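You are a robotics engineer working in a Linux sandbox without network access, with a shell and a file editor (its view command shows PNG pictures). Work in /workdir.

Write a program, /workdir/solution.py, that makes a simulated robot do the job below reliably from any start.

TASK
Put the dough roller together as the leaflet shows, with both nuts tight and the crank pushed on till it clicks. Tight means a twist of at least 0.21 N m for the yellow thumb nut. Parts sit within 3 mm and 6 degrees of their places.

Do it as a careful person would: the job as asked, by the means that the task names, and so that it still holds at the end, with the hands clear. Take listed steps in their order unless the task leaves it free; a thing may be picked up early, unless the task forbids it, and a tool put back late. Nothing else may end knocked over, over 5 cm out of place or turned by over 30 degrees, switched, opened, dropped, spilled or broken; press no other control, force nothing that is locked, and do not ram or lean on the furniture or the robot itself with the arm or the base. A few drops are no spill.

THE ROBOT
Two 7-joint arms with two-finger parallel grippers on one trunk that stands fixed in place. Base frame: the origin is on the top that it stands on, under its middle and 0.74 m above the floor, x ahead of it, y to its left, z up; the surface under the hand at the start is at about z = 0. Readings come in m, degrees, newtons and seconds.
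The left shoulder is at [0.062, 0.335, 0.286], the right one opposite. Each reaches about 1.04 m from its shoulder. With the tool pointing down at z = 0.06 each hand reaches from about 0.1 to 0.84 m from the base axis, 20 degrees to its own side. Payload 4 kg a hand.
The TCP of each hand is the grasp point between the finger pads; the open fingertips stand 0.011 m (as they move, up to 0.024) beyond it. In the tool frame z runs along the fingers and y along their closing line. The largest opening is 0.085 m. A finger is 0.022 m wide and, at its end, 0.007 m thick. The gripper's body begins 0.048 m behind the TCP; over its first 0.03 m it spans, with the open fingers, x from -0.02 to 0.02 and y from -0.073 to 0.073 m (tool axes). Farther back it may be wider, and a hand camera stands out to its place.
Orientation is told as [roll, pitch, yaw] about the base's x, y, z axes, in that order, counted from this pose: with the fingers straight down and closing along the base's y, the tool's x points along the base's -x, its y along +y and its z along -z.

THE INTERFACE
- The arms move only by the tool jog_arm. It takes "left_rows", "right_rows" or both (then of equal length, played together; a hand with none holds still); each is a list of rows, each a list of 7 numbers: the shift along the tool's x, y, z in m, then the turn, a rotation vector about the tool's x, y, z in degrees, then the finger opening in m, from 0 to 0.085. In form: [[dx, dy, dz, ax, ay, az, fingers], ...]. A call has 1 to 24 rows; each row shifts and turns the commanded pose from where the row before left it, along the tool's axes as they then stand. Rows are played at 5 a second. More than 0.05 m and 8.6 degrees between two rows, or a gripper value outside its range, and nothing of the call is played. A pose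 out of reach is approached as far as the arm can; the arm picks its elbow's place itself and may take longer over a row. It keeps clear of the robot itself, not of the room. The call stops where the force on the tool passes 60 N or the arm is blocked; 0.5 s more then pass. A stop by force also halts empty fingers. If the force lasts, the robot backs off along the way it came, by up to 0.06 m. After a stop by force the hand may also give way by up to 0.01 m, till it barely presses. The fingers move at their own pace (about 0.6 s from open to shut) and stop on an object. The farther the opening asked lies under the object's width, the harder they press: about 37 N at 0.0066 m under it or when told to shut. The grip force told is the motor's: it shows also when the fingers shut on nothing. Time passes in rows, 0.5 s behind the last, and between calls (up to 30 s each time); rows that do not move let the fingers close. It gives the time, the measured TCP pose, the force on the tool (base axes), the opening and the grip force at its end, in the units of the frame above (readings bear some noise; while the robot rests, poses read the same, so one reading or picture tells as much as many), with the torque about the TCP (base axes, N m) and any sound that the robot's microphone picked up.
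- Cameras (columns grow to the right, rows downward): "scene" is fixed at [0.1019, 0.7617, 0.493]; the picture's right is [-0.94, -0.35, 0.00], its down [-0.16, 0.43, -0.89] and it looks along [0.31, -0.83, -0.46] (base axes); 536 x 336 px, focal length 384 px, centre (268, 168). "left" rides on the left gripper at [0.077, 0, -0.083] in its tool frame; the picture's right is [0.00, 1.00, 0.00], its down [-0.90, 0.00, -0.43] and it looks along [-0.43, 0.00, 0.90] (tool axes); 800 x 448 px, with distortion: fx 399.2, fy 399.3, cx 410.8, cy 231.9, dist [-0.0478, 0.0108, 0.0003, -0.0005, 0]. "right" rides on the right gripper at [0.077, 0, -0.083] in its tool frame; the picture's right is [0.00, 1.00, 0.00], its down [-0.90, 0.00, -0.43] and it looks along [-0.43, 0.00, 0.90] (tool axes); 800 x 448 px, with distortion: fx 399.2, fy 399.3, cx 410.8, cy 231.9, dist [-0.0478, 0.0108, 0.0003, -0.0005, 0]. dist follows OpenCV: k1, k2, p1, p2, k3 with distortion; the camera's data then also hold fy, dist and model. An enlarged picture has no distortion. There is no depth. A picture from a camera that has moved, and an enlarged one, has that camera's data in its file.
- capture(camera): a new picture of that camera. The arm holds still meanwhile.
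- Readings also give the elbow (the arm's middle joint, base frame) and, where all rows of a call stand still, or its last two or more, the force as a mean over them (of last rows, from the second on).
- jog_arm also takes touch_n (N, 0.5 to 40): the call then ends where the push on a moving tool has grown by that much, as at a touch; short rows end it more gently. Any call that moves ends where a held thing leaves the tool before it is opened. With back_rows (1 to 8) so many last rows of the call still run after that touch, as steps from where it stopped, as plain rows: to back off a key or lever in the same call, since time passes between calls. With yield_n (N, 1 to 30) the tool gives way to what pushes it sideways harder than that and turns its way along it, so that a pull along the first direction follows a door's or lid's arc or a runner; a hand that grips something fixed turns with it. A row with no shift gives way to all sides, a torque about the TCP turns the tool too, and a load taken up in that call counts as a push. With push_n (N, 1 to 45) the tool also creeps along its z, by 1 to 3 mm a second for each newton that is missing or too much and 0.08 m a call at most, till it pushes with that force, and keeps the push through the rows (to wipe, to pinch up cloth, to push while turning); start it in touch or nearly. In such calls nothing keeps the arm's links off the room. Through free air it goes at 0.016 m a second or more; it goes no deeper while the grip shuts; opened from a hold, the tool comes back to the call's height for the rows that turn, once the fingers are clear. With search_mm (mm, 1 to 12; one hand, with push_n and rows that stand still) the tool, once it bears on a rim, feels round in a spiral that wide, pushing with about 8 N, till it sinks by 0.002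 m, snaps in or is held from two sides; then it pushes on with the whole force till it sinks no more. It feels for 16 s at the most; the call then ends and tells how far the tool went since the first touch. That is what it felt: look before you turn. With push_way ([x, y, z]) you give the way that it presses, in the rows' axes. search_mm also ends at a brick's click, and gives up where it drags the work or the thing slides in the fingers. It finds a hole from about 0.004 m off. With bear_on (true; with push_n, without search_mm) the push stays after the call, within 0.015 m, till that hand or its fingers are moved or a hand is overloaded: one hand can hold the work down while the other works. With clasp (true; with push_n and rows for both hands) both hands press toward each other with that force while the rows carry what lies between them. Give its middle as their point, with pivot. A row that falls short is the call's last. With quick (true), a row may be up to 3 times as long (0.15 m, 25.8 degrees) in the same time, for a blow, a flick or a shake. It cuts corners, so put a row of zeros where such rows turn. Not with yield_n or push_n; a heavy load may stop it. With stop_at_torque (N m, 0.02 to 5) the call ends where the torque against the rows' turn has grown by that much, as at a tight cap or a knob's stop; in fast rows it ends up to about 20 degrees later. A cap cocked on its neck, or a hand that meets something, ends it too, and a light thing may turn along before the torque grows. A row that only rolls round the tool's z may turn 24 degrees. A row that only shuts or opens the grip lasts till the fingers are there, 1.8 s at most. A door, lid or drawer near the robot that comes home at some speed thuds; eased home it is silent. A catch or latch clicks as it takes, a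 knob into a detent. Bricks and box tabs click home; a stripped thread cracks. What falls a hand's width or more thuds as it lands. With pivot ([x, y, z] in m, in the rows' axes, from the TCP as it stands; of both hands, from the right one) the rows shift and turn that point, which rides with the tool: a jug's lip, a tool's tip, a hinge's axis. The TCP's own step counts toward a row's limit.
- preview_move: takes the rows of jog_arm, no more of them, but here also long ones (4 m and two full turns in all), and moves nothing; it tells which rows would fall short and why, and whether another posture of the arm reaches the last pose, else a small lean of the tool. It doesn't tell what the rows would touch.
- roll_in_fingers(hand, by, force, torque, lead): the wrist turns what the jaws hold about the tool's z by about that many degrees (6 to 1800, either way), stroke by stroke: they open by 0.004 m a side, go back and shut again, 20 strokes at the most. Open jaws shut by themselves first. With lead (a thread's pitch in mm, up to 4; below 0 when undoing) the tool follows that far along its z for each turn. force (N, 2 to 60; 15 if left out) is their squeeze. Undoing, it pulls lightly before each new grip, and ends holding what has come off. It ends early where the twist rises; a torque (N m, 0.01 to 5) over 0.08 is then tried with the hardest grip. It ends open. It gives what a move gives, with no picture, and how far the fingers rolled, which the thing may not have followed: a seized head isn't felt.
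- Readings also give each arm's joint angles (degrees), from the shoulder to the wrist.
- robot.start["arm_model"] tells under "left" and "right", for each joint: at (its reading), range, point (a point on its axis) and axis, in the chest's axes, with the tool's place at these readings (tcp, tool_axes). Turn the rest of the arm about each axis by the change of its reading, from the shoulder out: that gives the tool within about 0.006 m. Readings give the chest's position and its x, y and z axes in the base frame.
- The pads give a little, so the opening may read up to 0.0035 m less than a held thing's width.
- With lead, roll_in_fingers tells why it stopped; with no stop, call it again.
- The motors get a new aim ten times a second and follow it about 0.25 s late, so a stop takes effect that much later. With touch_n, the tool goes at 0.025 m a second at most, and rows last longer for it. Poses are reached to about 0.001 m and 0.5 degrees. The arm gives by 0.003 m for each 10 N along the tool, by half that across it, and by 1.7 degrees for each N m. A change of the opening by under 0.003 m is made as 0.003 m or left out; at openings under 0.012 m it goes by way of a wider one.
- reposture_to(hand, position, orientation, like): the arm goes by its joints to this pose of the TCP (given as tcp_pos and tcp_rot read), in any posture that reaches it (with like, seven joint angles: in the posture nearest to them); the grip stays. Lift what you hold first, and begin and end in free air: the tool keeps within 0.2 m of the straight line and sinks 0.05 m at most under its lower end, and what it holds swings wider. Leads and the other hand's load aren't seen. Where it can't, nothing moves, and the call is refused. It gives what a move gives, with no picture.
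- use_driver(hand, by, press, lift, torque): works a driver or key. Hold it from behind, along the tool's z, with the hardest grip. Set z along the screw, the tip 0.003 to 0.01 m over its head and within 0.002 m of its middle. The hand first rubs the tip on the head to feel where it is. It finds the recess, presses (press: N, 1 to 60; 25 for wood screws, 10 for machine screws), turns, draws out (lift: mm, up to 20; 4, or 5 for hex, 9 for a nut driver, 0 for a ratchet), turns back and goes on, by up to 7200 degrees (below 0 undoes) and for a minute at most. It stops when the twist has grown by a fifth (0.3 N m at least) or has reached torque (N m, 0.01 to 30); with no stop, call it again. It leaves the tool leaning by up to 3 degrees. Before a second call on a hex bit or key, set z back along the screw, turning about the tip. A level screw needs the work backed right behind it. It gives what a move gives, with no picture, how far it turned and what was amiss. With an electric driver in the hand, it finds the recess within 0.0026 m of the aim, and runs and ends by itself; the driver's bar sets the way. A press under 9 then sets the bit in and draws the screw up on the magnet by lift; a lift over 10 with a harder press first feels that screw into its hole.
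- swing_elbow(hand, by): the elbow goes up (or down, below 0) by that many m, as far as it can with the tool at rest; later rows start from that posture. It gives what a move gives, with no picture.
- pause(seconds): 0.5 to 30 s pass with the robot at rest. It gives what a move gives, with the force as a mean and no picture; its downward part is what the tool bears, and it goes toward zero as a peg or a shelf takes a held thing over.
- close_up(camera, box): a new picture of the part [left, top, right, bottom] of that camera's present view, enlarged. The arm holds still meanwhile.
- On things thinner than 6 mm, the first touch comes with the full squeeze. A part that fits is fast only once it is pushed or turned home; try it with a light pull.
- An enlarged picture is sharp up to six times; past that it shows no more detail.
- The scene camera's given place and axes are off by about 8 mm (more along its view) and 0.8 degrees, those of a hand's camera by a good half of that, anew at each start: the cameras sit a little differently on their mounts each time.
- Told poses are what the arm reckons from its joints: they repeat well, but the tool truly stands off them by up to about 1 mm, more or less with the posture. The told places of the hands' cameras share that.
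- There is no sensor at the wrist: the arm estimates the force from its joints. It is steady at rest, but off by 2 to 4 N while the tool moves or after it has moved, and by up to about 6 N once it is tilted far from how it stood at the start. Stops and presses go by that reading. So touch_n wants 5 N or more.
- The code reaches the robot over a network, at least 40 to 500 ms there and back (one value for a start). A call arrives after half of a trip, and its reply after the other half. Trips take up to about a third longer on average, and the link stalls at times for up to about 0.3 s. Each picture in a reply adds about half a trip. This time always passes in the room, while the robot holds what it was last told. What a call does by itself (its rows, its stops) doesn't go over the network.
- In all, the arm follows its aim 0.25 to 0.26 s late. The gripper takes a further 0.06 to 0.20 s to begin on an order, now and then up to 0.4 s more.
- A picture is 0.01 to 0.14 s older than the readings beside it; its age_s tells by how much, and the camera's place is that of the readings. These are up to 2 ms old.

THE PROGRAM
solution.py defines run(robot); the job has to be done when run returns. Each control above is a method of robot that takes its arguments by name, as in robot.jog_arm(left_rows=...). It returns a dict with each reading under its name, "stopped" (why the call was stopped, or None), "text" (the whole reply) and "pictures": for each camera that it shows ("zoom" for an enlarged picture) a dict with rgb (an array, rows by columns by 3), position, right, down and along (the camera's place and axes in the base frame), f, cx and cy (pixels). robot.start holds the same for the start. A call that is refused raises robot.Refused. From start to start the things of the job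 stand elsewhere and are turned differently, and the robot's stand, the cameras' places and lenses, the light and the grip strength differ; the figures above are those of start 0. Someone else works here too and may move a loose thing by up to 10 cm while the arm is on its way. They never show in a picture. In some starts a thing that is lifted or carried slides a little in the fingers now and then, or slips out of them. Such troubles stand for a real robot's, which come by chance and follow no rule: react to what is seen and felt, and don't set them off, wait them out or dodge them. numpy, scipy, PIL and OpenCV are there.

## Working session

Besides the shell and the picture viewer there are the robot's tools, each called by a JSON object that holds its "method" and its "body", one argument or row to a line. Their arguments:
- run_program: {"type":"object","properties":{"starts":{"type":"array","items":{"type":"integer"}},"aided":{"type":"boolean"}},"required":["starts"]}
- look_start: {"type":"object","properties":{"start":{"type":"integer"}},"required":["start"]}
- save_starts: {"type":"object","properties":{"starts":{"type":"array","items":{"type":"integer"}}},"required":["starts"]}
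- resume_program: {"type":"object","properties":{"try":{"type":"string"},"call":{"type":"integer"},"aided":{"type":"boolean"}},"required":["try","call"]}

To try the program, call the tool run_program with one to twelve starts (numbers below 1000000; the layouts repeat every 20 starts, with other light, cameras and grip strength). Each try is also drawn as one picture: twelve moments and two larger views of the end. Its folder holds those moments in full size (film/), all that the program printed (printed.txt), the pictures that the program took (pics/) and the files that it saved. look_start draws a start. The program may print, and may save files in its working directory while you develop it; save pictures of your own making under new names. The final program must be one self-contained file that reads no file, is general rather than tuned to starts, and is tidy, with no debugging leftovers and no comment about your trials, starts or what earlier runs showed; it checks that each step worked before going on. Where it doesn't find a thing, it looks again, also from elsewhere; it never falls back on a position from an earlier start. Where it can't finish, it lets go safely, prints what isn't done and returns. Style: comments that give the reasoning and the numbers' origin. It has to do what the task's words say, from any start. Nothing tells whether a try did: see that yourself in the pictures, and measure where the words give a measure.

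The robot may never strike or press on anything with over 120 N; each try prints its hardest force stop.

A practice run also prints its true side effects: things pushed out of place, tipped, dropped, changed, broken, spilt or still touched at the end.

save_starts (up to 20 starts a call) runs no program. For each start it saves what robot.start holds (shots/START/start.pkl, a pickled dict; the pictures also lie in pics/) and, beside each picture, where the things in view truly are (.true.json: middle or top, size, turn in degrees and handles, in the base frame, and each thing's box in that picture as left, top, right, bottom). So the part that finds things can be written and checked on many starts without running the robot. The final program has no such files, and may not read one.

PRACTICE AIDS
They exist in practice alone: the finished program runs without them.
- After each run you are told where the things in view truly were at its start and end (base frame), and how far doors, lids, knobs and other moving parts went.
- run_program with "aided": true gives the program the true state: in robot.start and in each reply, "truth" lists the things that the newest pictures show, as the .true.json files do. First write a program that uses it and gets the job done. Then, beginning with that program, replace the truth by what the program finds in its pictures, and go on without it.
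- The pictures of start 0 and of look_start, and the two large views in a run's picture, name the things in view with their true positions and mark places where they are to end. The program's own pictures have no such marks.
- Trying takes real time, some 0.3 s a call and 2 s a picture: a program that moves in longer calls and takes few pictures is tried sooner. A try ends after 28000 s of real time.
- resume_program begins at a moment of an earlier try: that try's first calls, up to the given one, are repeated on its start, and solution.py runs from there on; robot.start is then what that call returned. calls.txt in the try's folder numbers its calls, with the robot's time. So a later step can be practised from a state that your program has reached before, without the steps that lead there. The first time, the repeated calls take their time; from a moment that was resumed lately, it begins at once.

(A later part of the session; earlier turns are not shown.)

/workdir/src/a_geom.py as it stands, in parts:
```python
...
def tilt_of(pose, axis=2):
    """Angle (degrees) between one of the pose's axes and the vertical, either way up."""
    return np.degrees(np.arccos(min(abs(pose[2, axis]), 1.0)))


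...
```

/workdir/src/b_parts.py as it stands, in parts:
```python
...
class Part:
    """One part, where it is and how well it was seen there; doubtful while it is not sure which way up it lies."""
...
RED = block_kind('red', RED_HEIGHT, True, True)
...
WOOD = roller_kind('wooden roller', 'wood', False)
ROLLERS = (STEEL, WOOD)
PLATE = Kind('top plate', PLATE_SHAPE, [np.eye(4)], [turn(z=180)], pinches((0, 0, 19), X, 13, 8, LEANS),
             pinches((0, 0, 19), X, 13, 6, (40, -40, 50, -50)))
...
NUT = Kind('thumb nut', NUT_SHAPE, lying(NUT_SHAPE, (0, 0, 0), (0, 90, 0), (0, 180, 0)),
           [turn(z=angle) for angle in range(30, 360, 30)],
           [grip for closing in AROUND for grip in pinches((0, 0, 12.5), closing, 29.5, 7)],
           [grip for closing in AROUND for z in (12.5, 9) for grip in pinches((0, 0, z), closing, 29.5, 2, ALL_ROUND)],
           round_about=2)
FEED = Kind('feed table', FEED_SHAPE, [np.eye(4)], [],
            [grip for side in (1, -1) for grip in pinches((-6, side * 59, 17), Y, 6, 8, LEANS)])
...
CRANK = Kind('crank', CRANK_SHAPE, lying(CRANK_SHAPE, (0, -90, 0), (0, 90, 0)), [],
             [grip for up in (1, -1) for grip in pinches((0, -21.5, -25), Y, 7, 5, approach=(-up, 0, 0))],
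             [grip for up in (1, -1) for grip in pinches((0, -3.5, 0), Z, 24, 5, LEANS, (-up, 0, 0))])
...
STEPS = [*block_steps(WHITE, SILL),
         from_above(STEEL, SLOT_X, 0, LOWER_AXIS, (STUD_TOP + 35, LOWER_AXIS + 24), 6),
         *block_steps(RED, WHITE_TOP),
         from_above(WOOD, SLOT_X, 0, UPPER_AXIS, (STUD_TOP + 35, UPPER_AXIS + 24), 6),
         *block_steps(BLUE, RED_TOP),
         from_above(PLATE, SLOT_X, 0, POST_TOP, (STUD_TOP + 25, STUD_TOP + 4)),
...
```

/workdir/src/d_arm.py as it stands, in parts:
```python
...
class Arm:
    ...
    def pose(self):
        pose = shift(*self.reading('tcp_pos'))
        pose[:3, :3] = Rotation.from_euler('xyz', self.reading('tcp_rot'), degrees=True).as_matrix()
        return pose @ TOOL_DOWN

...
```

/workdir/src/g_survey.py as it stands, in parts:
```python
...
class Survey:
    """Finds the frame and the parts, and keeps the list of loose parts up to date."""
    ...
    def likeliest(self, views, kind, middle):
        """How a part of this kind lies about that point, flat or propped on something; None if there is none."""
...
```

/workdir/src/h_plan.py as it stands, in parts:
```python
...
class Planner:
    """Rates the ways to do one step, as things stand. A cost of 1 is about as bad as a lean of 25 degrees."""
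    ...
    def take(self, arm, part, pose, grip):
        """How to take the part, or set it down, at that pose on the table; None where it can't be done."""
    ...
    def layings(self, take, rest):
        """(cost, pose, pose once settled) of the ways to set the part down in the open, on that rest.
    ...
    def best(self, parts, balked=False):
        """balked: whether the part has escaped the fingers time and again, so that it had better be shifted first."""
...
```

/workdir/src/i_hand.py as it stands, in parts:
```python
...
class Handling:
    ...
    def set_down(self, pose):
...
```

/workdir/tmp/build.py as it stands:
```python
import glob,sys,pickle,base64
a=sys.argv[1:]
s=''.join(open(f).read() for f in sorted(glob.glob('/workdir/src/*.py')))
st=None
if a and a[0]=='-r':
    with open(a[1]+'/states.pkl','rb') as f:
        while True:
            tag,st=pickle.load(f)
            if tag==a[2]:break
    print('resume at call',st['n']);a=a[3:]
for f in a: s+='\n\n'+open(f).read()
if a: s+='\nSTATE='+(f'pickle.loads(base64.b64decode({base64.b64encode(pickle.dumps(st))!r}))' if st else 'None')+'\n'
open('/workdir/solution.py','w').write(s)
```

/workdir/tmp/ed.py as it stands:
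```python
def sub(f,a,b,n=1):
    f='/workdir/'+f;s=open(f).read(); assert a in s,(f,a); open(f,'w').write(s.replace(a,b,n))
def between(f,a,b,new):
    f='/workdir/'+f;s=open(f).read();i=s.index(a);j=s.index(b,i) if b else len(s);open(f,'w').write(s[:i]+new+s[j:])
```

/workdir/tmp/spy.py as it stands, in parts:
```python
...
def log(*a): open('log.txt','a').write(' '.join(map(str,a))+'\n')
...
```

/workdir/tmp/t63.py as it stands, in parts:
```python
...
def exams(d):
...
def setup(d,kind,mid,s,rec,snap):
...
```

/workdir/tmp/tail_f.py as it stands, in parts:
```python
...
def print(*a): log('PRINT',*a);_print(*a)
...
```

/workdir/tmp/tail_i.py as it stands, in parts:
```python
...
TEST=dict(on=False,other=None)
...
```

View /workdir/tmp/a.png

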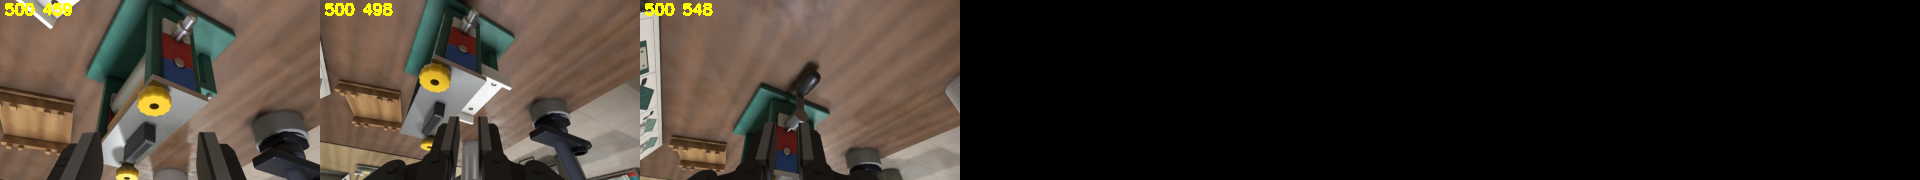

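```bash
cd /workdir && cat > tmp/t65.py <<'E'
from t63 import *
want={('121',754),('123',405),('123',417),('123',454),('123',293),('122',2433),('122',2498),('122',2406)}
for d in sys.argv[1:]:
    for kind,mid,s,rec,snap,tr in exams(d):
        if (d[-3:],s[0][0]) not in want: continue
        c,views=setup(d,kind,mid,s,rec,snap);S=Survey(c);S.upset.add(kind);t0=time.process_time()
        x=S.likeliest(views,kind,mid);p=Part(kind,x.pose,x.score);c.loose.append(p)
        step=[s for s in STEPS if s.kind is kind][-1]
        for balked in (False,True):
          t0=time.process_time()
          try:
            plan=Planner(c,step,collections.Counter()).best([p],balked);t=plan.take
            print(d[-3:],s[0][0],kind.name,'balked',balked,'->',t.part.kind.name,t.arm.name,round(plan.cost,1),'tilt',round(tilt_of(t.part.pose@t.grip.pose)),('DRAG',np.round((plan.table_pose-t.part.pose)[:2,3]*1000)) if not t.grip.width else 'table' if plan.goal is None else 'direct',f'{time.process_time()-t0:.0f}s',flush=True)
          except Trouble as e: print(d[-3:],s[0][0],kind.name,'balked',balked,e,f'{time.process_time()-t0:.0f}s',flush=True)
E
python3 tmp/t65.py runs/035_start12[123]; cat src/d_arm.py
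```

```text
121 754 crank balked False -> crank right 6.4 tilt 24 direct 0s
121 754 crank balked True -> crank left 6.4 tilt 0 ('DRAG', array([-87.,  50.])) 8s
122 2406 top plate balked False -> top plate left 1.9 tilt 0 direct 0s
122 2406 top plate balked True -> top plate left 8.1 tilt 0 ('DRAG', array([ 15., -26.])) 5s
122 2433 top plate balked False -> top plate left 1.6 tilt 5 direct 0s
122 2433 top plate balked True -> top plate left 7.8 tilt 0 ('DRAG', array([ 8., 29.])) 6s
122 2498 top plate balked False -> top plate left 1.8 tilt 1 direct 0s
122 2498 top plate balked True -> top plate right 7.4 tilt 0 ('DRAG', array([-28., -28.])) 7s
123 293 wooden roller balked False -> wooden roller left 0.8 tilt 8 direct 0s
123 293 wooden roller balked True -> wooden roller left 0.8 tilt 8 direct 3s
123 405 top plate balked False -> top plate right 3.9 tilt 2 direct 0s
123 405 top plate balked True -> top plate right 6.3 tilt 0 ('DRAG', array([-58., -16.])) 4s
123 417 top plate balked False -> top plate right 4.0 tilt 7 direct 0s
123 417 top plate balked True -> top plate right 6.4 tilt 0 ('DRAG', array([-58., -16.])) 5s
123 454 top plate balked False -> top plate right 4.4 tilt 9 table 1s
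123 454 top plate balked True -> top plate right 6.3 tilt 0 ('DRAG', array([-58., -16.])) 5s


# ---------------------------------------------------------------- the arms

class Trouble(Exception):
    """Something did not go as meant."""


class Hopeless(Trouble):
    """A trouble that another try will not mend."""


WIDE = 0.085
# The tool's pose at orientation [0, 0, 0], and the hand camera's in the tool's axes.
TOOL_DOWN = np.diag([-1.0, 1.0, -1.0, 1.0])
CAMERA_LEAN = 25.5
CAMERA = shift(0.077, 0, -0.083) @ turn(y=-CAMERA_LEAN) @ turn(z=90)
PICTURE_SIZE = np.array([800, 448])


@functools.cache
def hand_balls(opening_mm):
    """The gripper and its camera in the tool's axes. The links' sizes (mm) are those of a Robotiq 2F-85."""
    inner, tip = opening_mm / 2, fingertip(opening_mm * MM) / MM
    hinge = np.array([inner + 7.5, tip - 44.5])
    knuckle, pivot = hinge + [18, -6.5], np.array([30.6, -83])
    swing = np.radians(-7.4 + 46 * (85 - opening_mm) / 85)
    crank = pivot + 31.8 * np.array([np.cos(swing), np.sin(swing)])
    links = [((inner + 3.7, tip - 3.7), (inner + 3.7, tip - 34), 3.7, (-7.5, 0, 7.5)),
             ((inner + 6.5, tip - 22), hinge + [2, 0], 6, (-5, 5)), (hinge, knuckle, 7, (-7, 7)),
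             (knuckle, crank, 8, (-6, 6)), (crank, pivot, 9, (-5, 5)), (hinge, (13.2, -77), 7, (-13, 0, 13))]
    balls = [beads((x, side * start[0], start[1]), (x, side * end[0], end[1]), radius)
             for start, end, radius, xs in links for x in xs for side in (1, -1)]
    balls += [beads((0, -12, -60), (0, 12, -60), 12), beads((0, -22, -82), (0, 22, -82), 21),
              beads((0, -8, -115), (0, 8, -115), 38),
              beads((50, 0, -110), (78, 0, -95), 20), beads((60, -30, -147), (60, 30, -147), 20), [[-38, 0, -99, 23]]]
    return np.vstack(balls) * MM


def vantage(point, distance, azimuth, elevation):
    """The tool's pose at which its camera looks at the point from that far, along that bearing and so steeply down."""
    pose = turn(z=azimuth) @ turn(y=elevation + CAMERA_LEAN - 90) @ TOOL_DOWN
    return shift(*(point - apply(pose @ CAMERA, [0, 0, distance]))) @ pose


def off_singular(joints):
    """Degrees from the postures in which the arm can neither move every way nor feel forces: those with a straight
    wrist, and either an upright upper arm or a forearm rolled by a quarter turn."""
    return np.hypot(joints[5], min(abs(joints[1]), abs(90 - abs(joints[4]))))


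class Arm:
    """One arm with its hand and camera. It is always used with joint 3 at zero: that keeps the elbow up, over the
    table and away from the walls."""

    # Some degrees inside the joints' ranges; beyond about 130 degrees of joint 7 the arm swings its elbow out.
    LOWEST = np.array([-165, -110, -90, 12, -90, -110, -132])
    HIGHEST = np.array([165, 110, 90, 141, 90, 113, 132])

    def __init__(self, cell, name):
        self.cell, self.name, self.side = cell, name, 1 if name == 'left' else -1
        start = cell.robot.start
        model = start['arm_model'][name]
        self.pivots = np.add(model['point'], start['chest position'])
        self.axes, self.model_joints = np.array(model['axis']), np.array(model['at'])
        self.model_tool = shift(*np.add(model['tcp'], start['chest position']))
        self.model_tool[:3, :3] = Rotation.from_matrix(np.array(model['tool_axes']).T).as_matrix()
        # With all joints at zero the arm stands straight up, which shows its lengths and each joint's sense.
        pivots, axes, tool = self.chain(np.zeros(7))
        self.senses = np.sign(axes.sum(1))
        self.shoulder = np.append(pivots[0, :2], pivots[1, 2])
        self.lengths = np.diff([*pivots[1::2, 2], tool[2, 3]])
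        self.straight = tool[:3, :3]
        self.lens = start['pictures'][name]
        self.optics, self.table_hue = NOMINAL_OPTICS, None
        # The opening last asked of the fingers.
        self.order = WIDE
        # What the hand carries, and that part's pose in the tool's axes.
        self.load = self.held = None
        self.park_at(self.shoulder[1])

    def park_at(self, y):
        """Where the hand waits: well above the things on the table, with joint 7 near the middle of its range."""
        self.park = shift(0.30, y, 0.40) @ turn(z=180) @ TOOL_DOWN

    def reading(self, what):
        return np.array(self.cell.reading[f'{self.name}_{what}'])

    @property
    def pose(self):
        pose = shift(*self.reading('tcp_pos'))
        pose[:3, :3] = Rotation.from_euler('xyz', self.reading('tcp_rot'), degrees=True).as_matrix()
        return pose @ TOOL_DOWN

    @property
    def joints(self):
        return self.reading('joint angles')

    @property
    def opening(self):
        return float(np.clip(self.reading('grip_width'), 0, WIDE))

    def chain(self, joints):
        """The joints' pivots and axes, and the tool's pose."""
        pose, pivots, axes = np.eye(4), [], []
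        for pivot, axis, angle in zip(self.pivots, self.axes, joints - self.model_joints):
            pivots.append(apply(pose, pivot))
            axes.append(pose[:3, :3] @ axis)
            link = turn(*axis * angle)
            link[:3, 3] = pivot - link[:3, :3] @ pivot
            pose = pose @ link
        return np.array(pivots), np.array(axes), pose @ self.model_tool

    def solve(self, pose):
        """Joint angles for the tool's pose, or None where it is out of reach."""
        upper, fore, hand = self.lengths
        x, y, z = apply(pose, [0, 0, -hand]) - self.shoulder
        cosine = (x * x + y * y + z * z - upper ** 2 - fore ** 2) / (2 * upper * fore)
        if abs(cosine) > 1:
            return None
        bend = np.arccos(cosine)
        lift = np.arctan2(np.hypot(x, y), z) - np.arctan2(fore * np.sin(bend), upper + fore * cosine)
        bearing = np.arctan2(y, x)
        forearm = turn(z=np.degrees(bearing)) @ turn(y=np.degrees(lift + bend))
        wrist = forearm[:3, :3].T @ pose[:3, :3] @ self.straight.T
        way = 1 if wrist[0, 2] >= 0 else -1
        angles = [bearing, lift, 0, bend, np.arctan2(way * wrist[1, 2], way * wrist[0, 2]),
                  way * np.arccos(np.clip(wrist[2, 2], -1, 1)), np.arctan2(way * wrist[2, 1], -way * wrist[2, 0])]
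        joints = np.degrees(angles) * self.senses
        in_range = np.all((joints >= self.LOWEST) & (joints <= self.HIGHEST))
        return joints if in_range and off_singular(joints) > 10 else None

    def balls(self, joints, opening=None, tool=None):
        """The arm in three lots: its column and upper arm, its forearm and wrist, its hand."""
        pivots, _, reckoned = self.chain(joints)
        tool = reckoned if tool is None else tool
        shoulder, elbow, wrist = self.shoulder, pivots[3], pivots[5]
        near = np.vstack([beads(shoulder * [1, 1, 0], shoulder, 0.05), beads(shoulder, elbow, 0.05),
                          [[*shoulder, 0.07]]])
        far = np.vstack([[[*elbow, 0.07], [*wrist, 0.06]], beads(elbow, wrist, 0.045),
                         beads(wrist, apply(tool, [0, 0, -0.16]), 0.044)])
        return near, far, placed(tool, hand_balls(round((self.opening if opening is None else opening) / MM)))

    def outline_balls(self):
        """The whole arm as it stands now."""
        return np.vstack(self.balls(self.joints, tool=self.pose))

    # ---- moving

    def jog(self, rows, **how):
        """Play the rows; tells whether they ran to their end."""
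        for first in range(0, len(rows), 24):
            if self.cell.act('jog_arm', **{f'{self.name}_rows': rows[first:first + 24]}, **how)['stopped']:
                return False
        return True

    def rows(self, target, step):
        """Rows along the straight line to the target, each of this length and 8 degrees at the most."""
        start = self.pose
        way, twist = target[:3, 3] - start[:3, 3], rotvec(inv(start) @ target)
        count = int(max(np.linalg.norm(way) / step, np.linalg.norm(twist) / 8)) + 1
        return [[*map(float, way / count @ (start @ turn(*twist * k / count))[:3, :3]), *map(float, twist / count),
                 self.order] for k in range(count)]

    def line(self, target, step=0.025):
        """A straight move through free air. Rows count from the arm's aim, which lies ahead of it after a push."""
        for _ in range(3):
            if not self.jog(self.rows(target, step)):
                break
            if np.linalg.norm(self.pose[:3, 3] - target[:3, 3]) < 0.003:
                return
        if self.cell.reading['stopped'] or np.linalg.norm(self.pose[:3, 3] - target[:3, 3]) > 0.006:
            raise Trouble(f"the {self.name} hand stopped short: {self.cell.reading['stopped']}")

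    def home_in(self, target):
        """A short exact move. Friction leaves the hand up to a millimetre off its aim, so the rest is made up for."""
        for _ in range(4):
            if np.linalg.norm(self.pose[:3, 3] - target[:3, 3]) < 0.55 * MM:
                break
            self.line(target, 0.01)

    def feel(self, target, newtons=8, step=0.004):
        """A slow straight move that ends at a touch; tells whether it got there without one."""
        return self.jog(self.rows(target, step), touch_n=newtons)

    def hold_still(self, rows=1, **how):
        return self.jog([[0, 0, 0, 0, 0, 0, self.order]] * rows, **how)

    def press(self, way, newtons, **how):
        """Creep along that way (base axes) till the push is so great."""
        self.hold_still(4, push_n=newtons, push_way=(way @ self.pose[:3, :3]).tolist(), **how)

    def set_opening(self, opening):
        self.order = float(np.clip(opening, 0, WIDE))
        self.hold_still(2)

    def reposture(self, target, joints):
        orientation = Rotation.from_matrix((target @ TOOL_DOWN)[:3, :3]).as_euler('xyz', degrees=True)
        reply = self.cell.act('reposture_to', hand=self.name, position=target[:3, 3].tolist(),
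                              orientation=orientation.tolist(), like=joints.tolist())
        if reply['stopped'] or np.linalg.norm(self.pose[:3, 3] - target[:3, 3]) > 0.01:
            raise Trouble(f"the {self.name} arm stopped on its way: {reply['stopped']}")

    def swing(self, joints):
        """Turn all joints evenly to these angles. The robot keeps its tool near the straight line, so it would cut
        across a wide arc; an arc is therefore taken in pieces that bulge by 35 mm at the most. It may refuse to turn
        the wrist by half a turn at once, so that is done in pieces too."""
        for count in itertools.count(int(np.abs(joints - self.joints).max() / 150) + 1):
            stops = np.linspace(self.joints, joints, 2 * count + 1)
            tools = np.array([self.chain(stop)[2] for stop in stops])
            places = tools[:, :3, 3]
            if np.linalg.norm(places[1::2] - (places[:-1:2] + places[2::2]) / 2, axis=1).max() < 0.035:
                break
        for tool, stop in zip(tools[2::2], stops[2::2]):
            self.reposture(tool, stop)

    # ---- looking

    def look(self, points=None):
        """A picture from the hand's camera; given points, one enlarged to hold them."""
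        self.cell.settle()
        if points is None:
            picture = self.cell.robot.capture(camera=self.name)['pictures'][self.name]
        else:
            local = apply(inv(self.pose @ CAMERA @ self.optics.mount), points)
            pixels = local[:, :2] / np.maximum(local[:, 2:], 0.02) * self.lens['f'] + [self.lens['cx'], self.lens['cy']]
            low, high = np.clip([pixels.min(0), pixels.max(0)], 0, PICTURE_SIZE)
            half = PICTURE_SIZE / 2 * np.clip(((high - low) / PICTURE_SIZE).max(), 1 / 6, 1)
            middle = np.clip((low + high) / 2, half, PICTURE_SIZE - half)
            window = [int(round(edge)) for edge in (*middle - half, *middle + half)]
            picture = self.cell.robot.close_up(camera=self.name, box=window)['pictures']['zoom']
        view = View(picture, self.optics, self.table_hue)
        view.robot = np.vstack([arm.outline_balls() for arm in self.cell.arms])
        # The camera's own housing is behind its lens.
        view.robot = view.robot[np.linalg.norm(view.robot[:, :3] - view.told[:3, 3], axis=1) > view.robot[:, 3] + 0.02]
        return view
```

```bash
cd /workdir/tmp && cp tail_i.py tail_j.py && python3 - <<'E'
from ed import *
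between('tmp/tail_j.py',"        h=got.args[0];log('GOT',kind.name,where)","    except Trouble as t: log('GOT NOT'",
'''        h=got.args[0];log('GOT',kind.name,where);TEST['on']=False;P=Planner(cell,step,collections.Counter())
        lay=P.layings(h.plan.take,h.part.kind.rests[-1 if kind in ROLLERS else 0])
        h.set_down(home if P.take(h.arm,h.part,home,h.grip) or not lay else min(lay,key=lambda l:l[0])[1])
''')
between('tmp/tail_j.py',"        todo=[","            kind,where=todo[k]",
'''        todo=[(CRANK,'edge'),(CRANK,'stand'),(PLATE,'edge'),(PLATE,'stand'),(FEED,'edge'),(FEED,'stand'),(WOOD,'edge'),(WOOD,'stand'),(RED,'stand'),(NUT,'edge')]
        for k in rng.permutation(len(todo))[:6]:
''')
E
cd /workdir; cat tmp/spy.py tmp/tail_f.py tmp/ev; python3 tmp/build.py tmp/spy.py tmp/tail_f.py tmp/tail_j.py
```

```text
import pickle,base64,traceback,time as _time
np.set_printoptions(precision=2,suppress=True,linewidth=220)
def log(*a): open('log.txt','a').write(' '.join(map(str,a))+'\n')
SHAPES={k.name:k.shape for k in KIT};SHAPES.update(frame=FRAME,mast=MAST,leaflet=LEAFLET,rest=ROLLER_REST)
KINDS={k.name:k for k in KIT};SNAME={id(v):k for k,v in SHAPES.items()}
_View=View.__init__;VIEWS=[]
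def _init(self,picture,*a):
    _View(self,picture,*a); self.picture=picture; self.n=SPY.n
View.__init__=_init
class Spy:
    def __init__(s,r,n=0,start=None):
        global SPY;SPY=s
        s._r=r; s._stops=None; s.n=n; s.truth=[]; s.start=start or r.start; s.Refused=r.Refused
    def __getattr__(s,n):
        f=getattr(s._r,n)
        def g(**k):
            try: r=f(**k)
            except s._r.Refused as e: log('REFUSED',n,e,{a:np.round(b,3) for a,b in k.items() if a in('position','like')}); s.n+=1; raise
            s.n+=1
            if 'truth' in r: s.truth=r['truth']
            h=k.get('hand') or ('left' if 'left_rows' in k else 'right' if 'right_rows' in k else None)
            ex={a:b for a,b in k.items() if a not in('hand','left_rows','right_rows','position','orientation','like','push_way')}
            if h and n!='preview_move':
                rows=k.get(h+'_rows')
                log(f'  #{s.n} t{r["time"]:.0f} {n[:3]} {h[0]}',len(rows) if rows else '',ex or '',(np.array(r[h+'_tcp_pos'])*1000).round(1),np.array(r[h+'_tcp_rot']),'F',np.array(r[h+'_contact_force']),'M',np.array(r[h+'_moment']),'w',round(r[h+'_grip_width']*1000,1),r[h+'_grip_force'],'J',np.array(r[h+'_joint angles']).round().astype(int) if n[:3]=='rep' else '',
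                    {a:b for a,b in r.items() if b is not None and not a.startswith(('left','right','chest','stopped ','stops so')) and a not in('time','text','pictures','truth')} or '')
            if 'search_mm' in k or n=='roll_in_fingers' or 'push_n' in k or 'sound' in r['text'].lower() or 'click' in r['text'].lower(): log('     TEXT',[l for l in r['text'].split('\n') if not l.startswith(('left_','right_','chest','time')) and 'joints allow' not in l])
            if n in('capture','close_up'): log(f'  #{s.n} {n}',ex)
            if r.get('stops so far')!=getattr(s,'_stops',None): s._stops=r.get('stops so far');log('FORCESTOP',s.n,s._stops)
            s.last=r
            return r
        return g
def save_view(v,bodies,tag):
    p={a:b for a,b in v.picture.items() if a!='rgb'};p['jpg']=cv2.imencode('.jpg',v.picture['rgb'],[1,95])[1]
    with open('fits.pkl','ab') as f: pickle.dump(dict(n=v.n,tag=tag,picture=p,pose=v.pose,f=v.f,hue=v.table_hue,robot=v.robot.astype(np.float32),bodies=[(SNAME.get(id(a),'frame'),b) for a,b in bodies],screens=[(SNAME[id(a)],b) for a,b in v.screens]),f)
def state(cell):
    st={k:v for k,v in SPY.start.items() if k not in('pictures','truth')};st['pictures']={c:{a:b for a,b in p.items() if a!='rgb'} for c,p in SPY.start['pictures'].items()}
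    return dict(n=SPY.n,start=st,frame=cell.frame,table=cell.table,fixtures=[(SNAME[id(a)],b) for a,b in cell.fixtures],loose=[(p.kind.name,p.pose) for p in cell.loose],mounted=[(p.kind.name,p.pose) for p in cell.mounted],arms=[(tuple(a.optics),a.table_hue,a.order) for a in cell.arms])
def snapshot(cell,tag):
    log('SNAP',tag,SPY.n)
    with open('states.pkl','ab') as f: pickle.dump((tag,state(cell)),f)
def restore(cell,st,reading):
    cell.reading=reading;cell.frame=st['frame'];cell.set_table(st['table']);cell.fixtures=[(SHAPES[a],b) for a,b in st['fixtures']]
    cell.loose=[Part(KINDS[a],b) for a,b in st['loose']];cell.mounted=[Part(KINDS[a],b) for a,b in st['mounted']]
    for a,(o,h,r) in zip(cell.arms,st['arms']): a.optics,a.table_hue,a.order=Optics(*o),h,r
_fit=fit;FITS=[]
def fit(views,shape,pose,slack,reach,count=300):
    out,q=_fit(views,shape,pose,slack,reach,count)
    if count==300 and reach<10 and shape is FRAME:
        import sys
        log('    fit',sys._getframe(1).f_code.co_name,SNAME[id(shape)],'q',round(q,2),'moved',((out-pose)[:3,3]*1000),rotvec(out@inv(pose)))
        save_view(views[0],[(shape,out)],SNAME[id(shape)])
    return out,q
_rejudged=rejudged
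def rejudged(ev,kind,pose):
    r=_rejudged(ev,kind,pose);JUDGED.append(f'{kind.name[:5]}:{r.score:.2f}')
    return r
JUDGED=[]
_notice=Survey.notice
def notice(self,views,*a):
    before={id(p):(p.kind.name,p.middle) for p in self.cell.loose};t0=_time.process_time()
    r=_notice(self,views,*a);now={id(p) for p in self.cell.loose}
    log('    notice',f'{_time.process_time()-t0:.1f}s',[JUDGED.pop(0) for _ in list(JUDGED)],'lost',[v for k,v in before.items() if k not in now],'new',[(p.kind.name,p.middle*1000,p.kind.rank(p.pose)) for p in self.cell.loose if id(p) not in before],'shifted',[(p.kind.name,(p.middle-before[id(p)][1])*1000) for p in self.cell.loose if id(p) in before and np.linalg.norm(p.middle-before[id(p)][1])>.002])
    for v in views: v.screens=[];save_view(v,[p.body for p in self.cell.loose],'notice')
    return r
Survey.notice=notice
def logtruth(word):
    for t in SPY.truth:
        if word in t['name']: log('    TRUTH',t['name'],t['centre'],t['yaw'],t['tilt'])

_print=print
def print(*a): log('PRINT',*a);_print(*a)
_mount=mount
def mount(survey,step):
    i=[s is step for s in STEPS].index(True);log('STEP',i,step.kind.name);_mount(survey,step);snapshot(survey.cell,f's{i+1}')
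_begin=Survey.begin
def begin(self): _begin(self);snapshot(self.cell,'s0')
Survey.begin=begin
_best=Planner.best
def best(self,parts):
    t0=_time.process_time();plan=_best(self,parts)
    log('PLAN',self.step.kind.name,plan.take.arm.name,round(plan.cost,1),plan.take.part.middle*1000,'rank',self.step.kind.rank(plan.take.part.pose),'tilt',round(tilt_of(plan.take.part.pose@plan.take.grip.pose)),'slide',plan.slide,'table' if plan.goal is None else '',f'{_time.process_time()-t0:.1f}s');return plan
Planner.best=best
_judged=judged;INS=[]
def judged(ev,kind,pose,reach,*a):
    r=_judged(ev,kind,pose,reach,*a)
    if a:INS.append((r,ev[0].view))
    return r
_inspect=Handling.inspect
def inspect(self):
    INS.clear();p=_inspect(self)
    for v in {id(v):v for _,v in INS}.values():
        b=max((r for r,w in INS if w is v),key=lambda r:r.score+r.sharpness);save_view(v,[(self.kind.shape,b.pose)],'inspect');log('    VIEW',v.n,round(b.score,2),round(b.sharpness,2))
    log('INSPECT',self.kind.name,None if p is None else ((p-self.plan.goal)[:3,3]*1000,rotvec(p@inv(self.plan.goal))),'frame',self.cell.frame[:2,3]*1000,round(heading(self.cell.frame),1));logtruth(self.kind.name[:4]);logtruth('frame');return p
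Handling.inspect=inspect
_see_load=Handling.see_load
def see_load(self,view):
    a=self.arm;before=a.pose@a.held;_see_load(self,view);T=a.pose@a.held
    log('    fit see_load',self.kind.name,'q',round(_fit([view],self.kind.shape,T,spread(),1)[1],2),'moved',(T-before)[:3,3]*1000,rotvec(T@inv(before)));save_view(view,[(self.kind.shape,T)],self.kind.name)
Handling.see_load=see_load
_insert=Handling.insert
def insert(self,*a):
    try:_insert(self,*a)
    finally:log('OFF',self.off_seat())
Handling.insert=insert
_examine=Survey.examine
def examine(self,part):
    _examine(self,part);p=self.cell.loose[-1];log('EXAMINE',part.kind.name,part.middle*1000,'->',p.kind.name,p.middle*1000,p.kind.rank(p.pose),round(heading(p.pose)));logtruth(part.kind.name[:4])
Survey.examine=examine
_run=run
def run(robot):
    try:
        if STATE is None: return _run(Spy(robot))
        cell=Cell(Spy(robot,STATE['n'],STATE['start']));restore(cell,STATE,robot.start);survey=Survey(cell)
        try:
            for step in STEPS[len(cell.mounted):]: mount(survey,step)
        except Trouble as t: print('Stopped',t)
        clear_hands(cell)
    except Exception: log(traceback.format_exc());print('CRASH')
#!/bin/bash
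# events
grep -E '^(STEP|PLAN|PRINT|EXAMINE|DROP|GOT|REFUSED|Trace)|TRUTH' $1/log.txt | sed -E "s/array//g; s/ +/ /g; s/([0-9])\.[0-9]+([] ])/\1\2/g; s/Trouble: //; s/ is not between the fingers as meant/ lost/" | grep -v -e '^STEP' -e TRUTH -e ' lost' -e '^REFUSED' | uniq -c | sed -E 's/^ +1 //; s/^ +//; s/ slide [0-9]+//' | cut -c1-${2:-120}
```

{"method": "run_program", "body": {
  "starts": [124,125,126,127],
  "aided": true
}}

```text
start 124: the program ran to its end; ended at 2004 s after 880 calls; force stops 0; side effects: none; picture: runs/037_start124/film.png
truly, at the start (base frame, m): red bearing block middle [0.565, 0.357, 0.021], turned -34.0 degrees; red bearing block middle [0.128, 0.056, 0.021], turned -76.0 degrees; blue bearing block middle [0.116, 0.171, 0.015], turned 104.0 degrees; blue bearing block middle [0.431, -0.229, 0.015], turned 81.0 degrees; steel roller middle [0.334, 0.36, 0.034], turned 8.0 degrees; wooden roller middle [0.412, 0.385, 0.034], turned 7.0 degrees; top plate middle [0.345, -0.104, 0.015], turned -105.0 degrees; feed table middle [0.463, -0.033, 0.013], turned -86.0 degrees; crank middle [0.539, -0.236, 0.012], turned 0.0 degrees; yellow thumb nut middle [0.296, -0.316, 0.009], turned 70.0 degrees; yellow thumb nut middle [0.233, -0.181, 0.009], turned 12.0 degrees; roller rest middle [0.372, 0.38, 0.018], turned -83.0 degrees; dough roller frame middle [0.315, 0.11, 0.084], turned -90.0 degrees; leaflet middle [0.639, 0.041, 0.133], turned -91.0 degrees
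truly, at the end (base frame, m): white bearing block middle [0.335, 0.035, 0.063], turned 89.0 degrees; white bearing block middle [0.335, 0.185, 0.063], turned 89.0 degrees; red bearing block middle [0.341, 0.581, 0.021], turned -90.0 degrees; red bearing block middle [0.334, -0.189, 0.021], turned 54.0 degrees; blue bearing block middle [0.116, 0.171, 0.015], turned 104.0 degrees; blue bearing block middle [0.431, -0.229, 0.015], turned 81.0 degrees; steel roller middle [0.335, 0.094, 0.076], turned 179.0 degrees; wooden roller middle [0.5, 0.58, 0.02], turned -60.0 degrees; top plate middle [0.343, -0.106, 0.039], turned 75.0 degrees; feed table middle [0.441, -0.338, 0.013], turned -150.0 degrees; crank middle [0.318, 0.322, 0.029], turned -161.0 degrees; yellow thumb nut middle [0.296, -0.316, 0.009], turned 70.0 degrees; yellow thumb nut middle [0.233, -0.181, 0.009], turned 12.0 degrees; roller rest middle [0.374, 0.379, 0.018], turned -82.0 degrees

start 125: the program ran to its end; ended at 1186 s after 527 calls; force stops 0; side effects: none; picture: runs/037_start125/film.png
truly, at the start (base frame, m): white bearing block middle [0.195, 0.19, 0.013], turned 43.0 degrees; white bearing block middle [0.136, -0.178, 0.013], turned 166.0 degrees; red bearing block middle [0.443, 0.104, 0.021], turned -101.0 degrees; red bearing block middle [0.202, -0.103, 0.021], turned -18.0 degrees; blue bearing block middle [0.233, 0.241, 0.015], turned -76.0 degrees; blue bearing block middle [0.111, -0.059, 0.015], turned -46.0 degrees; steel roller middle [0.342, 0.255, 0.034], turned 19.0 degrees; wooden roller middle [0.414, 0.294, 0.034], turned 19.0 degrees; top plate middle [0.321, -0.214, 0.015], turned 92.0 degrees; feed table middle [0.441, -0.164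, 0.013], turned -98.0 degrees; crank middle [0.551, -0.246, 0.012], turned -23.0 degrees; yellow thumb nut middle [0.246, -0.334, 0.009], turned 103.0 degrees; yellow thumb nut middle [0.24, -0.407, 0.009], turned 65.0 degrees; leaflet middle [0.637, 0.108, 0.133], turned -92.0 degrees; dough roller frame middle [0.315, 0.01, 0.084], turned -90.0 degrees; roller rest middle [0.376, 0.282, 0.018], turned -72.0 degrees
truly, at the end (base frame, m):

start 126: the program ran to its end; ended at 1321 s after 632 calls; force stops 0; side effects: none; picture: runs/037_start126/film.png
truly, at the start (base frame, m): white bearing block middle [0.196, 0.257, 0.013], turned -141.0 degrees; white bearing block middle [0.116, 0.002, 0.013], turned -173.0 degrees; red bearing block middle [0.489, 0.313, 0.021], turned 164.0 degrees; red bearing block middle [0.076, -0.218, 0.021], turned -20.0 degrees; blue bearing block middle [0.19, -0.133, 0.015], turned -155.0 degrees; steel roller middle [0.311, 0.406, 0.034], turned 12.0 degrees; wooden roller middle [0.387, 0.437, 0.034], turned 12.0 degrees; top plate middle [0.359, -0.09, 0.015], turned -110.0 degrees; feed table middle [0.329, -0.279, 0.013], turned -87.0 degrees; crank middle [0.474, -0.145, 0.012], turned -1.0 degrees; yellow thumb nut middle [0.502, -0.034, 0.009], turned 150.0 degrees; yellow thumb nut middle [0.447, 0.164, 0.009], turned 117.0 degrees; dough roller frame middle [0.315, 0.16, 0.084], turned -90.0 degrees; leaflet middle [0.653, 0.14, 0.133], turned -90.0 degrees; roller rest middle [0.347, 0.429, 0.018], turned -78.0 degrees
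truly, at the end (base frame, m): white bearing block middle [0.335, 0.235, 0.063], turned -90.0 degrees; white bearing block middle [0.335, 0.085, 0.063], turned -90.0 degrees; red bearing block middle [0.141, 0.041, 0.021], turned 90.0 degrees; red bearing block middle [0.076, -0.218, 0.021], turned -20.0 degrees; blue bearing block middle [0.148, 0.472, 0.015], turned -61.0 degrees; blue bearing block middle [0.19, -0.133, 0.015], turned -155.0 degrees; steel roller middle [0.335, 0.145, 0.076], turned 1.0 degrees; top plate middle [0.358, -0.091, 0.015], turned 69.0 degrees; feed table middle [0.327, -0.279, 0.013], turned -87.0 degrees; crank middle [0.474, -0.145, 0.012], turned -1.0 degrees; yellow thumb nut middle [0.502, -0.034, 0.009], turned 150.0 degrees; yellow thumb nut middle [0.534, 0.16, 0.009], turned 126.0 degrees; roller rest middle [0.347, 0.429, 0.018], turned -78.0 degrees

start 127: the program ran to its end; ended at 1006 s after 445 calls; force stops 0; side effects: none; picture: runs/037_start127/film.png
truly, at the start (base frame, m): white bearing block middle [0.381, 0.163, 0.013], turned 21.0 degrees; white bearing block middle [0.134, 0.09, 0.013], turned 21.0 degrees; red bearing block middle [0.444, 0.295, 0.021], turned 96.0 degrees; red bearing block middle [0.063, 0.103, 0.021], turned 117.0 degrees; blue bearing block middle [0.063, 0.228, 0.015], turned -173.0 degrees; blue bearing block middle [0.122, -0.027, 0.015], turned -107.0 degrees; steel roller middle [0.257, 0.346, 0.034], turned -21.0 degrees; wooden roller middle [0.337, 0.331, 0.034], turned -21.0 degrees; top plate middle [0.278, -0.203, 0.015], turned 83.0 degrees; feed table middle [0.241, -0.055, 0.013], turned 178.0 degrees; crank middle [0.425, -0.248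, 0.012], turned -17.0 degrees; yellow thumb nut middle [-0.009, -0.214, 0.009], turned -163.0 degrees; yellow thumb nut middle [0.138, -0.226, 0.009], turned 79.0 degrees; leaflet middle [0.597, 0.058, 0.133], turned -92.0 degrees; roller rest middle [0.3, 0.346, 0.018], turned -111.0 degrees; dough roller frame middle [0.265, 0.11, 0.084], turned -90.0 degrees
truly, at the end (base frame, m): white bearing block middle [0.285, 0.035, 0.063], turned 89.0 degrees; white bearing block middle [0.285, 0.185, 0.063], turned -90.0 degrees; red bearing block middle [0.444, 0.295, 0.021], turned 96.0 degrees; red bearing block middle [0.063, 0.103, 0.021], turned 117.0 degrees; blue bearing block middle [0.063, 0.228, 0.015], turned -173.0 degrees; blue bearing block middle [0.122, -0.027, 0.015], turned -107.0 degrees; steel roller middle [0.285, 0.096, 0.076], turned 1.0 degrees; wooden roller middle [0.401, 0.58, 0.02], turned 180.0 degrees; top plate middle [0.254, 0.367, 0.023], turned 129.0 degrees; feed table middle [0.242, -0.055, 0.013], turned 178.0 degrees; crank middle [0.43, -0.023, 0.012], turned -177.0 degrees; yellow thumb nut middle [-0.009, -0.214, 0.009], turned -163.0 degrees; yellow thumb nut middle [0.138, -0.226, 0.009], turned 79.0 degrees; roller rest middle [0.299, 0.345, 0.018], turned -112.0 degrees
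```

```bash
cd /workdir; cp bak/final_034.py solution.py; for s in 124 125 126 127; do echo == $s; tmp/ev runs/037_start$s 130 | awk '/DROP/{f=1} f'; done
```

```text
== 124
DROP wooden roller edge [403 126 14. ] from 0.06
EXAMINE wooden roller [528 129 20] -> wooden roller [528 129 20] 1 180
PLAN feed table right 4 [464 -40 13. ] rank 0 tilt 0 table 8s
PLAN wooden roller left 6 [528 129 20] rank 1 tilt 0 ('DRAG', ([-25.88, 96])) 4s
EXAMINE wooden roller [502 226 20] -> wooden roller [503 226 20] 1 1
PLAN wooden roller left 1 [503 226 20] rank 1 tilt 0 0s
GOT wooden roller edge
DROP feed table edge [403 122 14. ] from 0.09
EXAMINE feed table [417 131 13. ] -> feed table [421 129 23] 0 157
PLAN feed table right 1 [421 129 23] rank 0 tilt 11 0s
GOT feed table edge
DROP red block stand [339 427 8. ] from 0.03
EXAMINE red block [209 332 11 ] -> red block [210 331 11 ] 2 -87
PLAN red block right 1 [210 331 11 ] rank 2 tilt 0 table 6s
PLAN red block right 9 [139 39 11 ] rank 2 tilt 30 table 2s
EXAMINE red block [200 289 23] -> red block [200 292 21 ] 0 0
PLAN red block right 1 [200 292 21 ] rank 0 tilt 10 0s
GOT red block stand
DROP top plate edge [227 30 14. ] from 0.06
EXAMINE top plate [218 17 17] -> top plate [213 15 26] 0 30
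PLAN red block right 1 [128 57 21 ] rank 0 tilt 0 table 12s
PLAN top plate left 4 [215 16 26] rank 0 tilt 0 ('DRAG', ([-49.5, -49])) 7s
EXAMINE top plate [165 -32 26] -> top plate [189. -6 17] 0 25
PLAN top plate left 0 [189. -6 17] rank 0 tilt 0 0s
GOT top plate edge
EXAMINE wooden roller [411 387 33 ] -> wooden roller [411 385 33 ] 0 7
DROP wooden roller stand [402 347 8. ] from 0.03
EXAMINE wooden roller [403 345 28] -> wooden roller [403. 345 28] 0 92
PLAN red block left 6 [566 356 21 ] rank 0 tilt 0 table 11s
PLAN wooden roller left 7 [403. 345 28] rank 0 tilt 0 ('DRAG', ([-40., 0.])) 5s
EXAMINE wooden roller [363. 345 28] -> wooden roller [364 346 28] 0 92
PLAN wooden roller left 5 [364 346 28] rank 0 tilt 10 table 2s
EXAMINE wooden roller [499 579 20] -> wooden roller [498 579 20] 1 120
PLAN wooden roller left 0 [498 579 20] rank 1 tilt 0 0s
GOT wooden roller stand
DROP crank stand [357 331 8. ] from 0.06
EXAMINE crank [314 315 12] -> crank [315 321 29] 0 -161
PLAN crank left 4 [315 321 29] rank 0 tilt 20 ('DRAG', ([-96.59, -25])) 7s
EXAMINE crank [218 295 29] -> wooden roller [413 385 33 ] 0 8
EXAMINE crank [322 325 12] -> crank [315 321 29] 0 -160
PLAN wooden roller left 5 [413 385 33 ] rank 0 tilt 0 table 6s
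PLAN crank left 9 [315 321 29] rank 0 tilt 20 ('DRAG', ([-96.59, 25])) 2s
EXAMINE crank [218 347 29] -> wooden roller [500 579 20] 1 -60
EXAMINE crank [324 319 12] -> crank [315 321 28] 0 -159
PLAN crank left 14 [315 321 28] rank 0 tilt 20 ('DRAG', ([-96.59, 25])) 1s
EXAMINE crank [219 347 28] -> wooden roller [500 579 20] 1 -60
EXAMINE crank [325 319 12] -> crank [316 321 28] 0 -159
PLAN crank left 19 [316 321 28] rank 0 tilt 20 ('DRAG', ([-96.59, 25])) 1s
EXAMINE crank [219 347 28] -> wooden roller [500 579 20] 1 -60
EXAMINE crank [325 319 12] -> crank [317 321 28] 0 -162
GOT NOT crank stand no hand can take the crank as it lies
== 125
DROP crank stand [371 315 8. ] from 0.03
EXAMINE crank [356 348 12] -> wooden roller [414 293 33 ] 0 18
EXAMINE crank [356 348 12] -> wooden roller [414 294 33 ] 0 19
GOT NOT crank stand the crank is nowhere to be seen
DROP top plate stand [330 309 8. ] from 0.06
EXAMINE top plate [318 303 17] -> top plate [326 302 47] 0 112
PLAN top plate right 1 [326 302 47] rank 0 tilt 11 0s
GOT top plate stand
DROP red block stand [354 321 8. ] from 0.03
EXAMINE red block [319 292 19 ] -> red block [320 292 19 ] 2 87
PLAN red block left 9 [320 292 19 ] rank 2 tilt 30 table 1s
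EXAMINE red block [ 179 -230 23] -> red block [ 180 -234 21 ] 0 -1
PLAN red block left 1 [ 180 -234 21 ] rank 0 tilt 0 0s
GOT red block stand
EXAMINE feed table [ 423 -260 13. ] -> feed table [ 423 -260 13. ] 0 -8
DROP feed table stand [351 316 8. ] from 0.06
EXAMINE feed table [324 267 21. ] -> feed table [325 267 21. ] 0 65
PLAN feed table right 1 [325 267 21. ] rank 0 tilt 0 0s
GOT feed table stand
== 126
DROP feed table edge [269 259 14. ] from 0.09
EXAMINE feed table [263 236 13. ] -> feed table [264 251 56] 0 179
PLAN feed table right 4 [264 251 56] rank 0 tilt 0 ('DRAG', ([-63.64, 63])) 2s
EXAMINE feed table [201 315 56] -> feed table [263 272 24] 0 178
PLAN feed table left 12 [263 272 24] rank 0 tilt 35 ('DRAG', ([-90., 0.])) 2s
EXAMINE feed table [173 272 24] -> feed table [190 272 13. ] 0 180
PLAN feed table right 1 [190 272 13. ] rank 0 tilt 0 0s
GOT feed table edge
DROP red block stand [318 375 8. ] from 0.03
EXAMINE red block [246 362 18. ] -> red block [246 362 18. ] 1 -92
PLAN red block right 9 [246 362 18. ] rank 1 tilt 30 table 1s
EXAMINE red block [145 37 24] -> red block [142 39 21 ] 0 150
PLAN red block right 0 [142 39 21 ] rank 0 tilt 0 0s
GOT red block stand
DROP wooden roller stand [322 392 8. ] from 0.03
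EXAMINE wooden roller [323 390 28] -> wooden roller [322 389 28] 0 118
PLAN wooden roller left 3 [322 389 28] rank 0 tilt 10 table 3s
EXAMINE wooden roller [119 599 20] -> wooden roller [120 598 19] 1 150
PLAN wooden roller left 0 [120 598 19] rank 1 tilt 10 0s
GOT wooden roller stand
EXAMINE wooden roller [386 437 33 ] -> wooden roller [386 438 33 ] 0 12
DROP wooden roller edge [402 174 14. ] from 0.09
EXAMINE wooden roller [516 164 20] -> wooden roller [516 164 20] 1 175
PLAN wooden roller left 3 [516 164 20] rank 1 tilt 0 table 8s
PLAN wooden roller left 0 [200 600 20] rank 1 tilt 10 0s
GOT wooden roller edge
DROP top plate edge [402 193 14. ] from 0.09
EXAMINE top plate [411 184 17] -> top plate [416 184 25 ] 0 0
PLAN top plate left 5 [416 184 25 ] rank 0 tilt 0 ('DRAG', ([43.3, 25. ])) 7s
EXAMINE top plate [459 209 25 ] -> top plate [444 199 17] 0 -177
PLAN top plate left 0 [444 199 17] rank 0 tilt 0 0s
GOT top plate edge
== 127
DROP top plate stand [305 306 8. ] from 0.06
EXAMINE top plate [268 330 17] -> top plate [275 329 50] 0 -173
PLAN wooden roller left 2 [336 331 33 ] rank 0 tilt 10 table 10s
PLAN top plate left 6 [275 329 50] rank 0 tilt 20 ('DRAG', ([-70.71, 70])) 7s
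EXAMINE top plate [205 400 50] -> top plate [254 366 25] 0 38
PLAN top plate right 3 [254 366 25] rank 0 tilt 20 0s
GOT top plate stand
GOT trial trouble no clear way for the right hand
DROP crank edge [353 31 14. ] from 0.03
EXAMINE crank [429 -24. 12] -> crank [430 -23 12] 1 2
PLAN crank left 3 [430 -23 12] rank 1 tilt 0 0s
GOT crank edge
GOT trial trouble no clear way for the left hand
DROP feed table stand [284 401 8. ] from 0.06
EXAMINE feed table [281 405 21. ] -> feed table [294 399 49] 0 59
PLAN feed table left 1 [294 399 49] rank 0 tilt 11 0s
GOT feed table stand
EXAMINE wooden roller [400 579 20] -> wooden roller [399 579 19] 1 90
DROP wooden roller stand [337 366 8. ] from 0.03
EXAMINE wooden roller [340 366 28] -> wooden roller [339 367 28] 0 56
PLAN wooden roller left 3 [339 367 28] rank 0 tilt 0 table 3s
EXAMINE wooden roller [400 580 20] -> wooden roller [399 580 19] 1 60
PLAN wooden roller left 0 [399 580 19] rank 1 tilt 0 0s
GOT wooden roller stand
```

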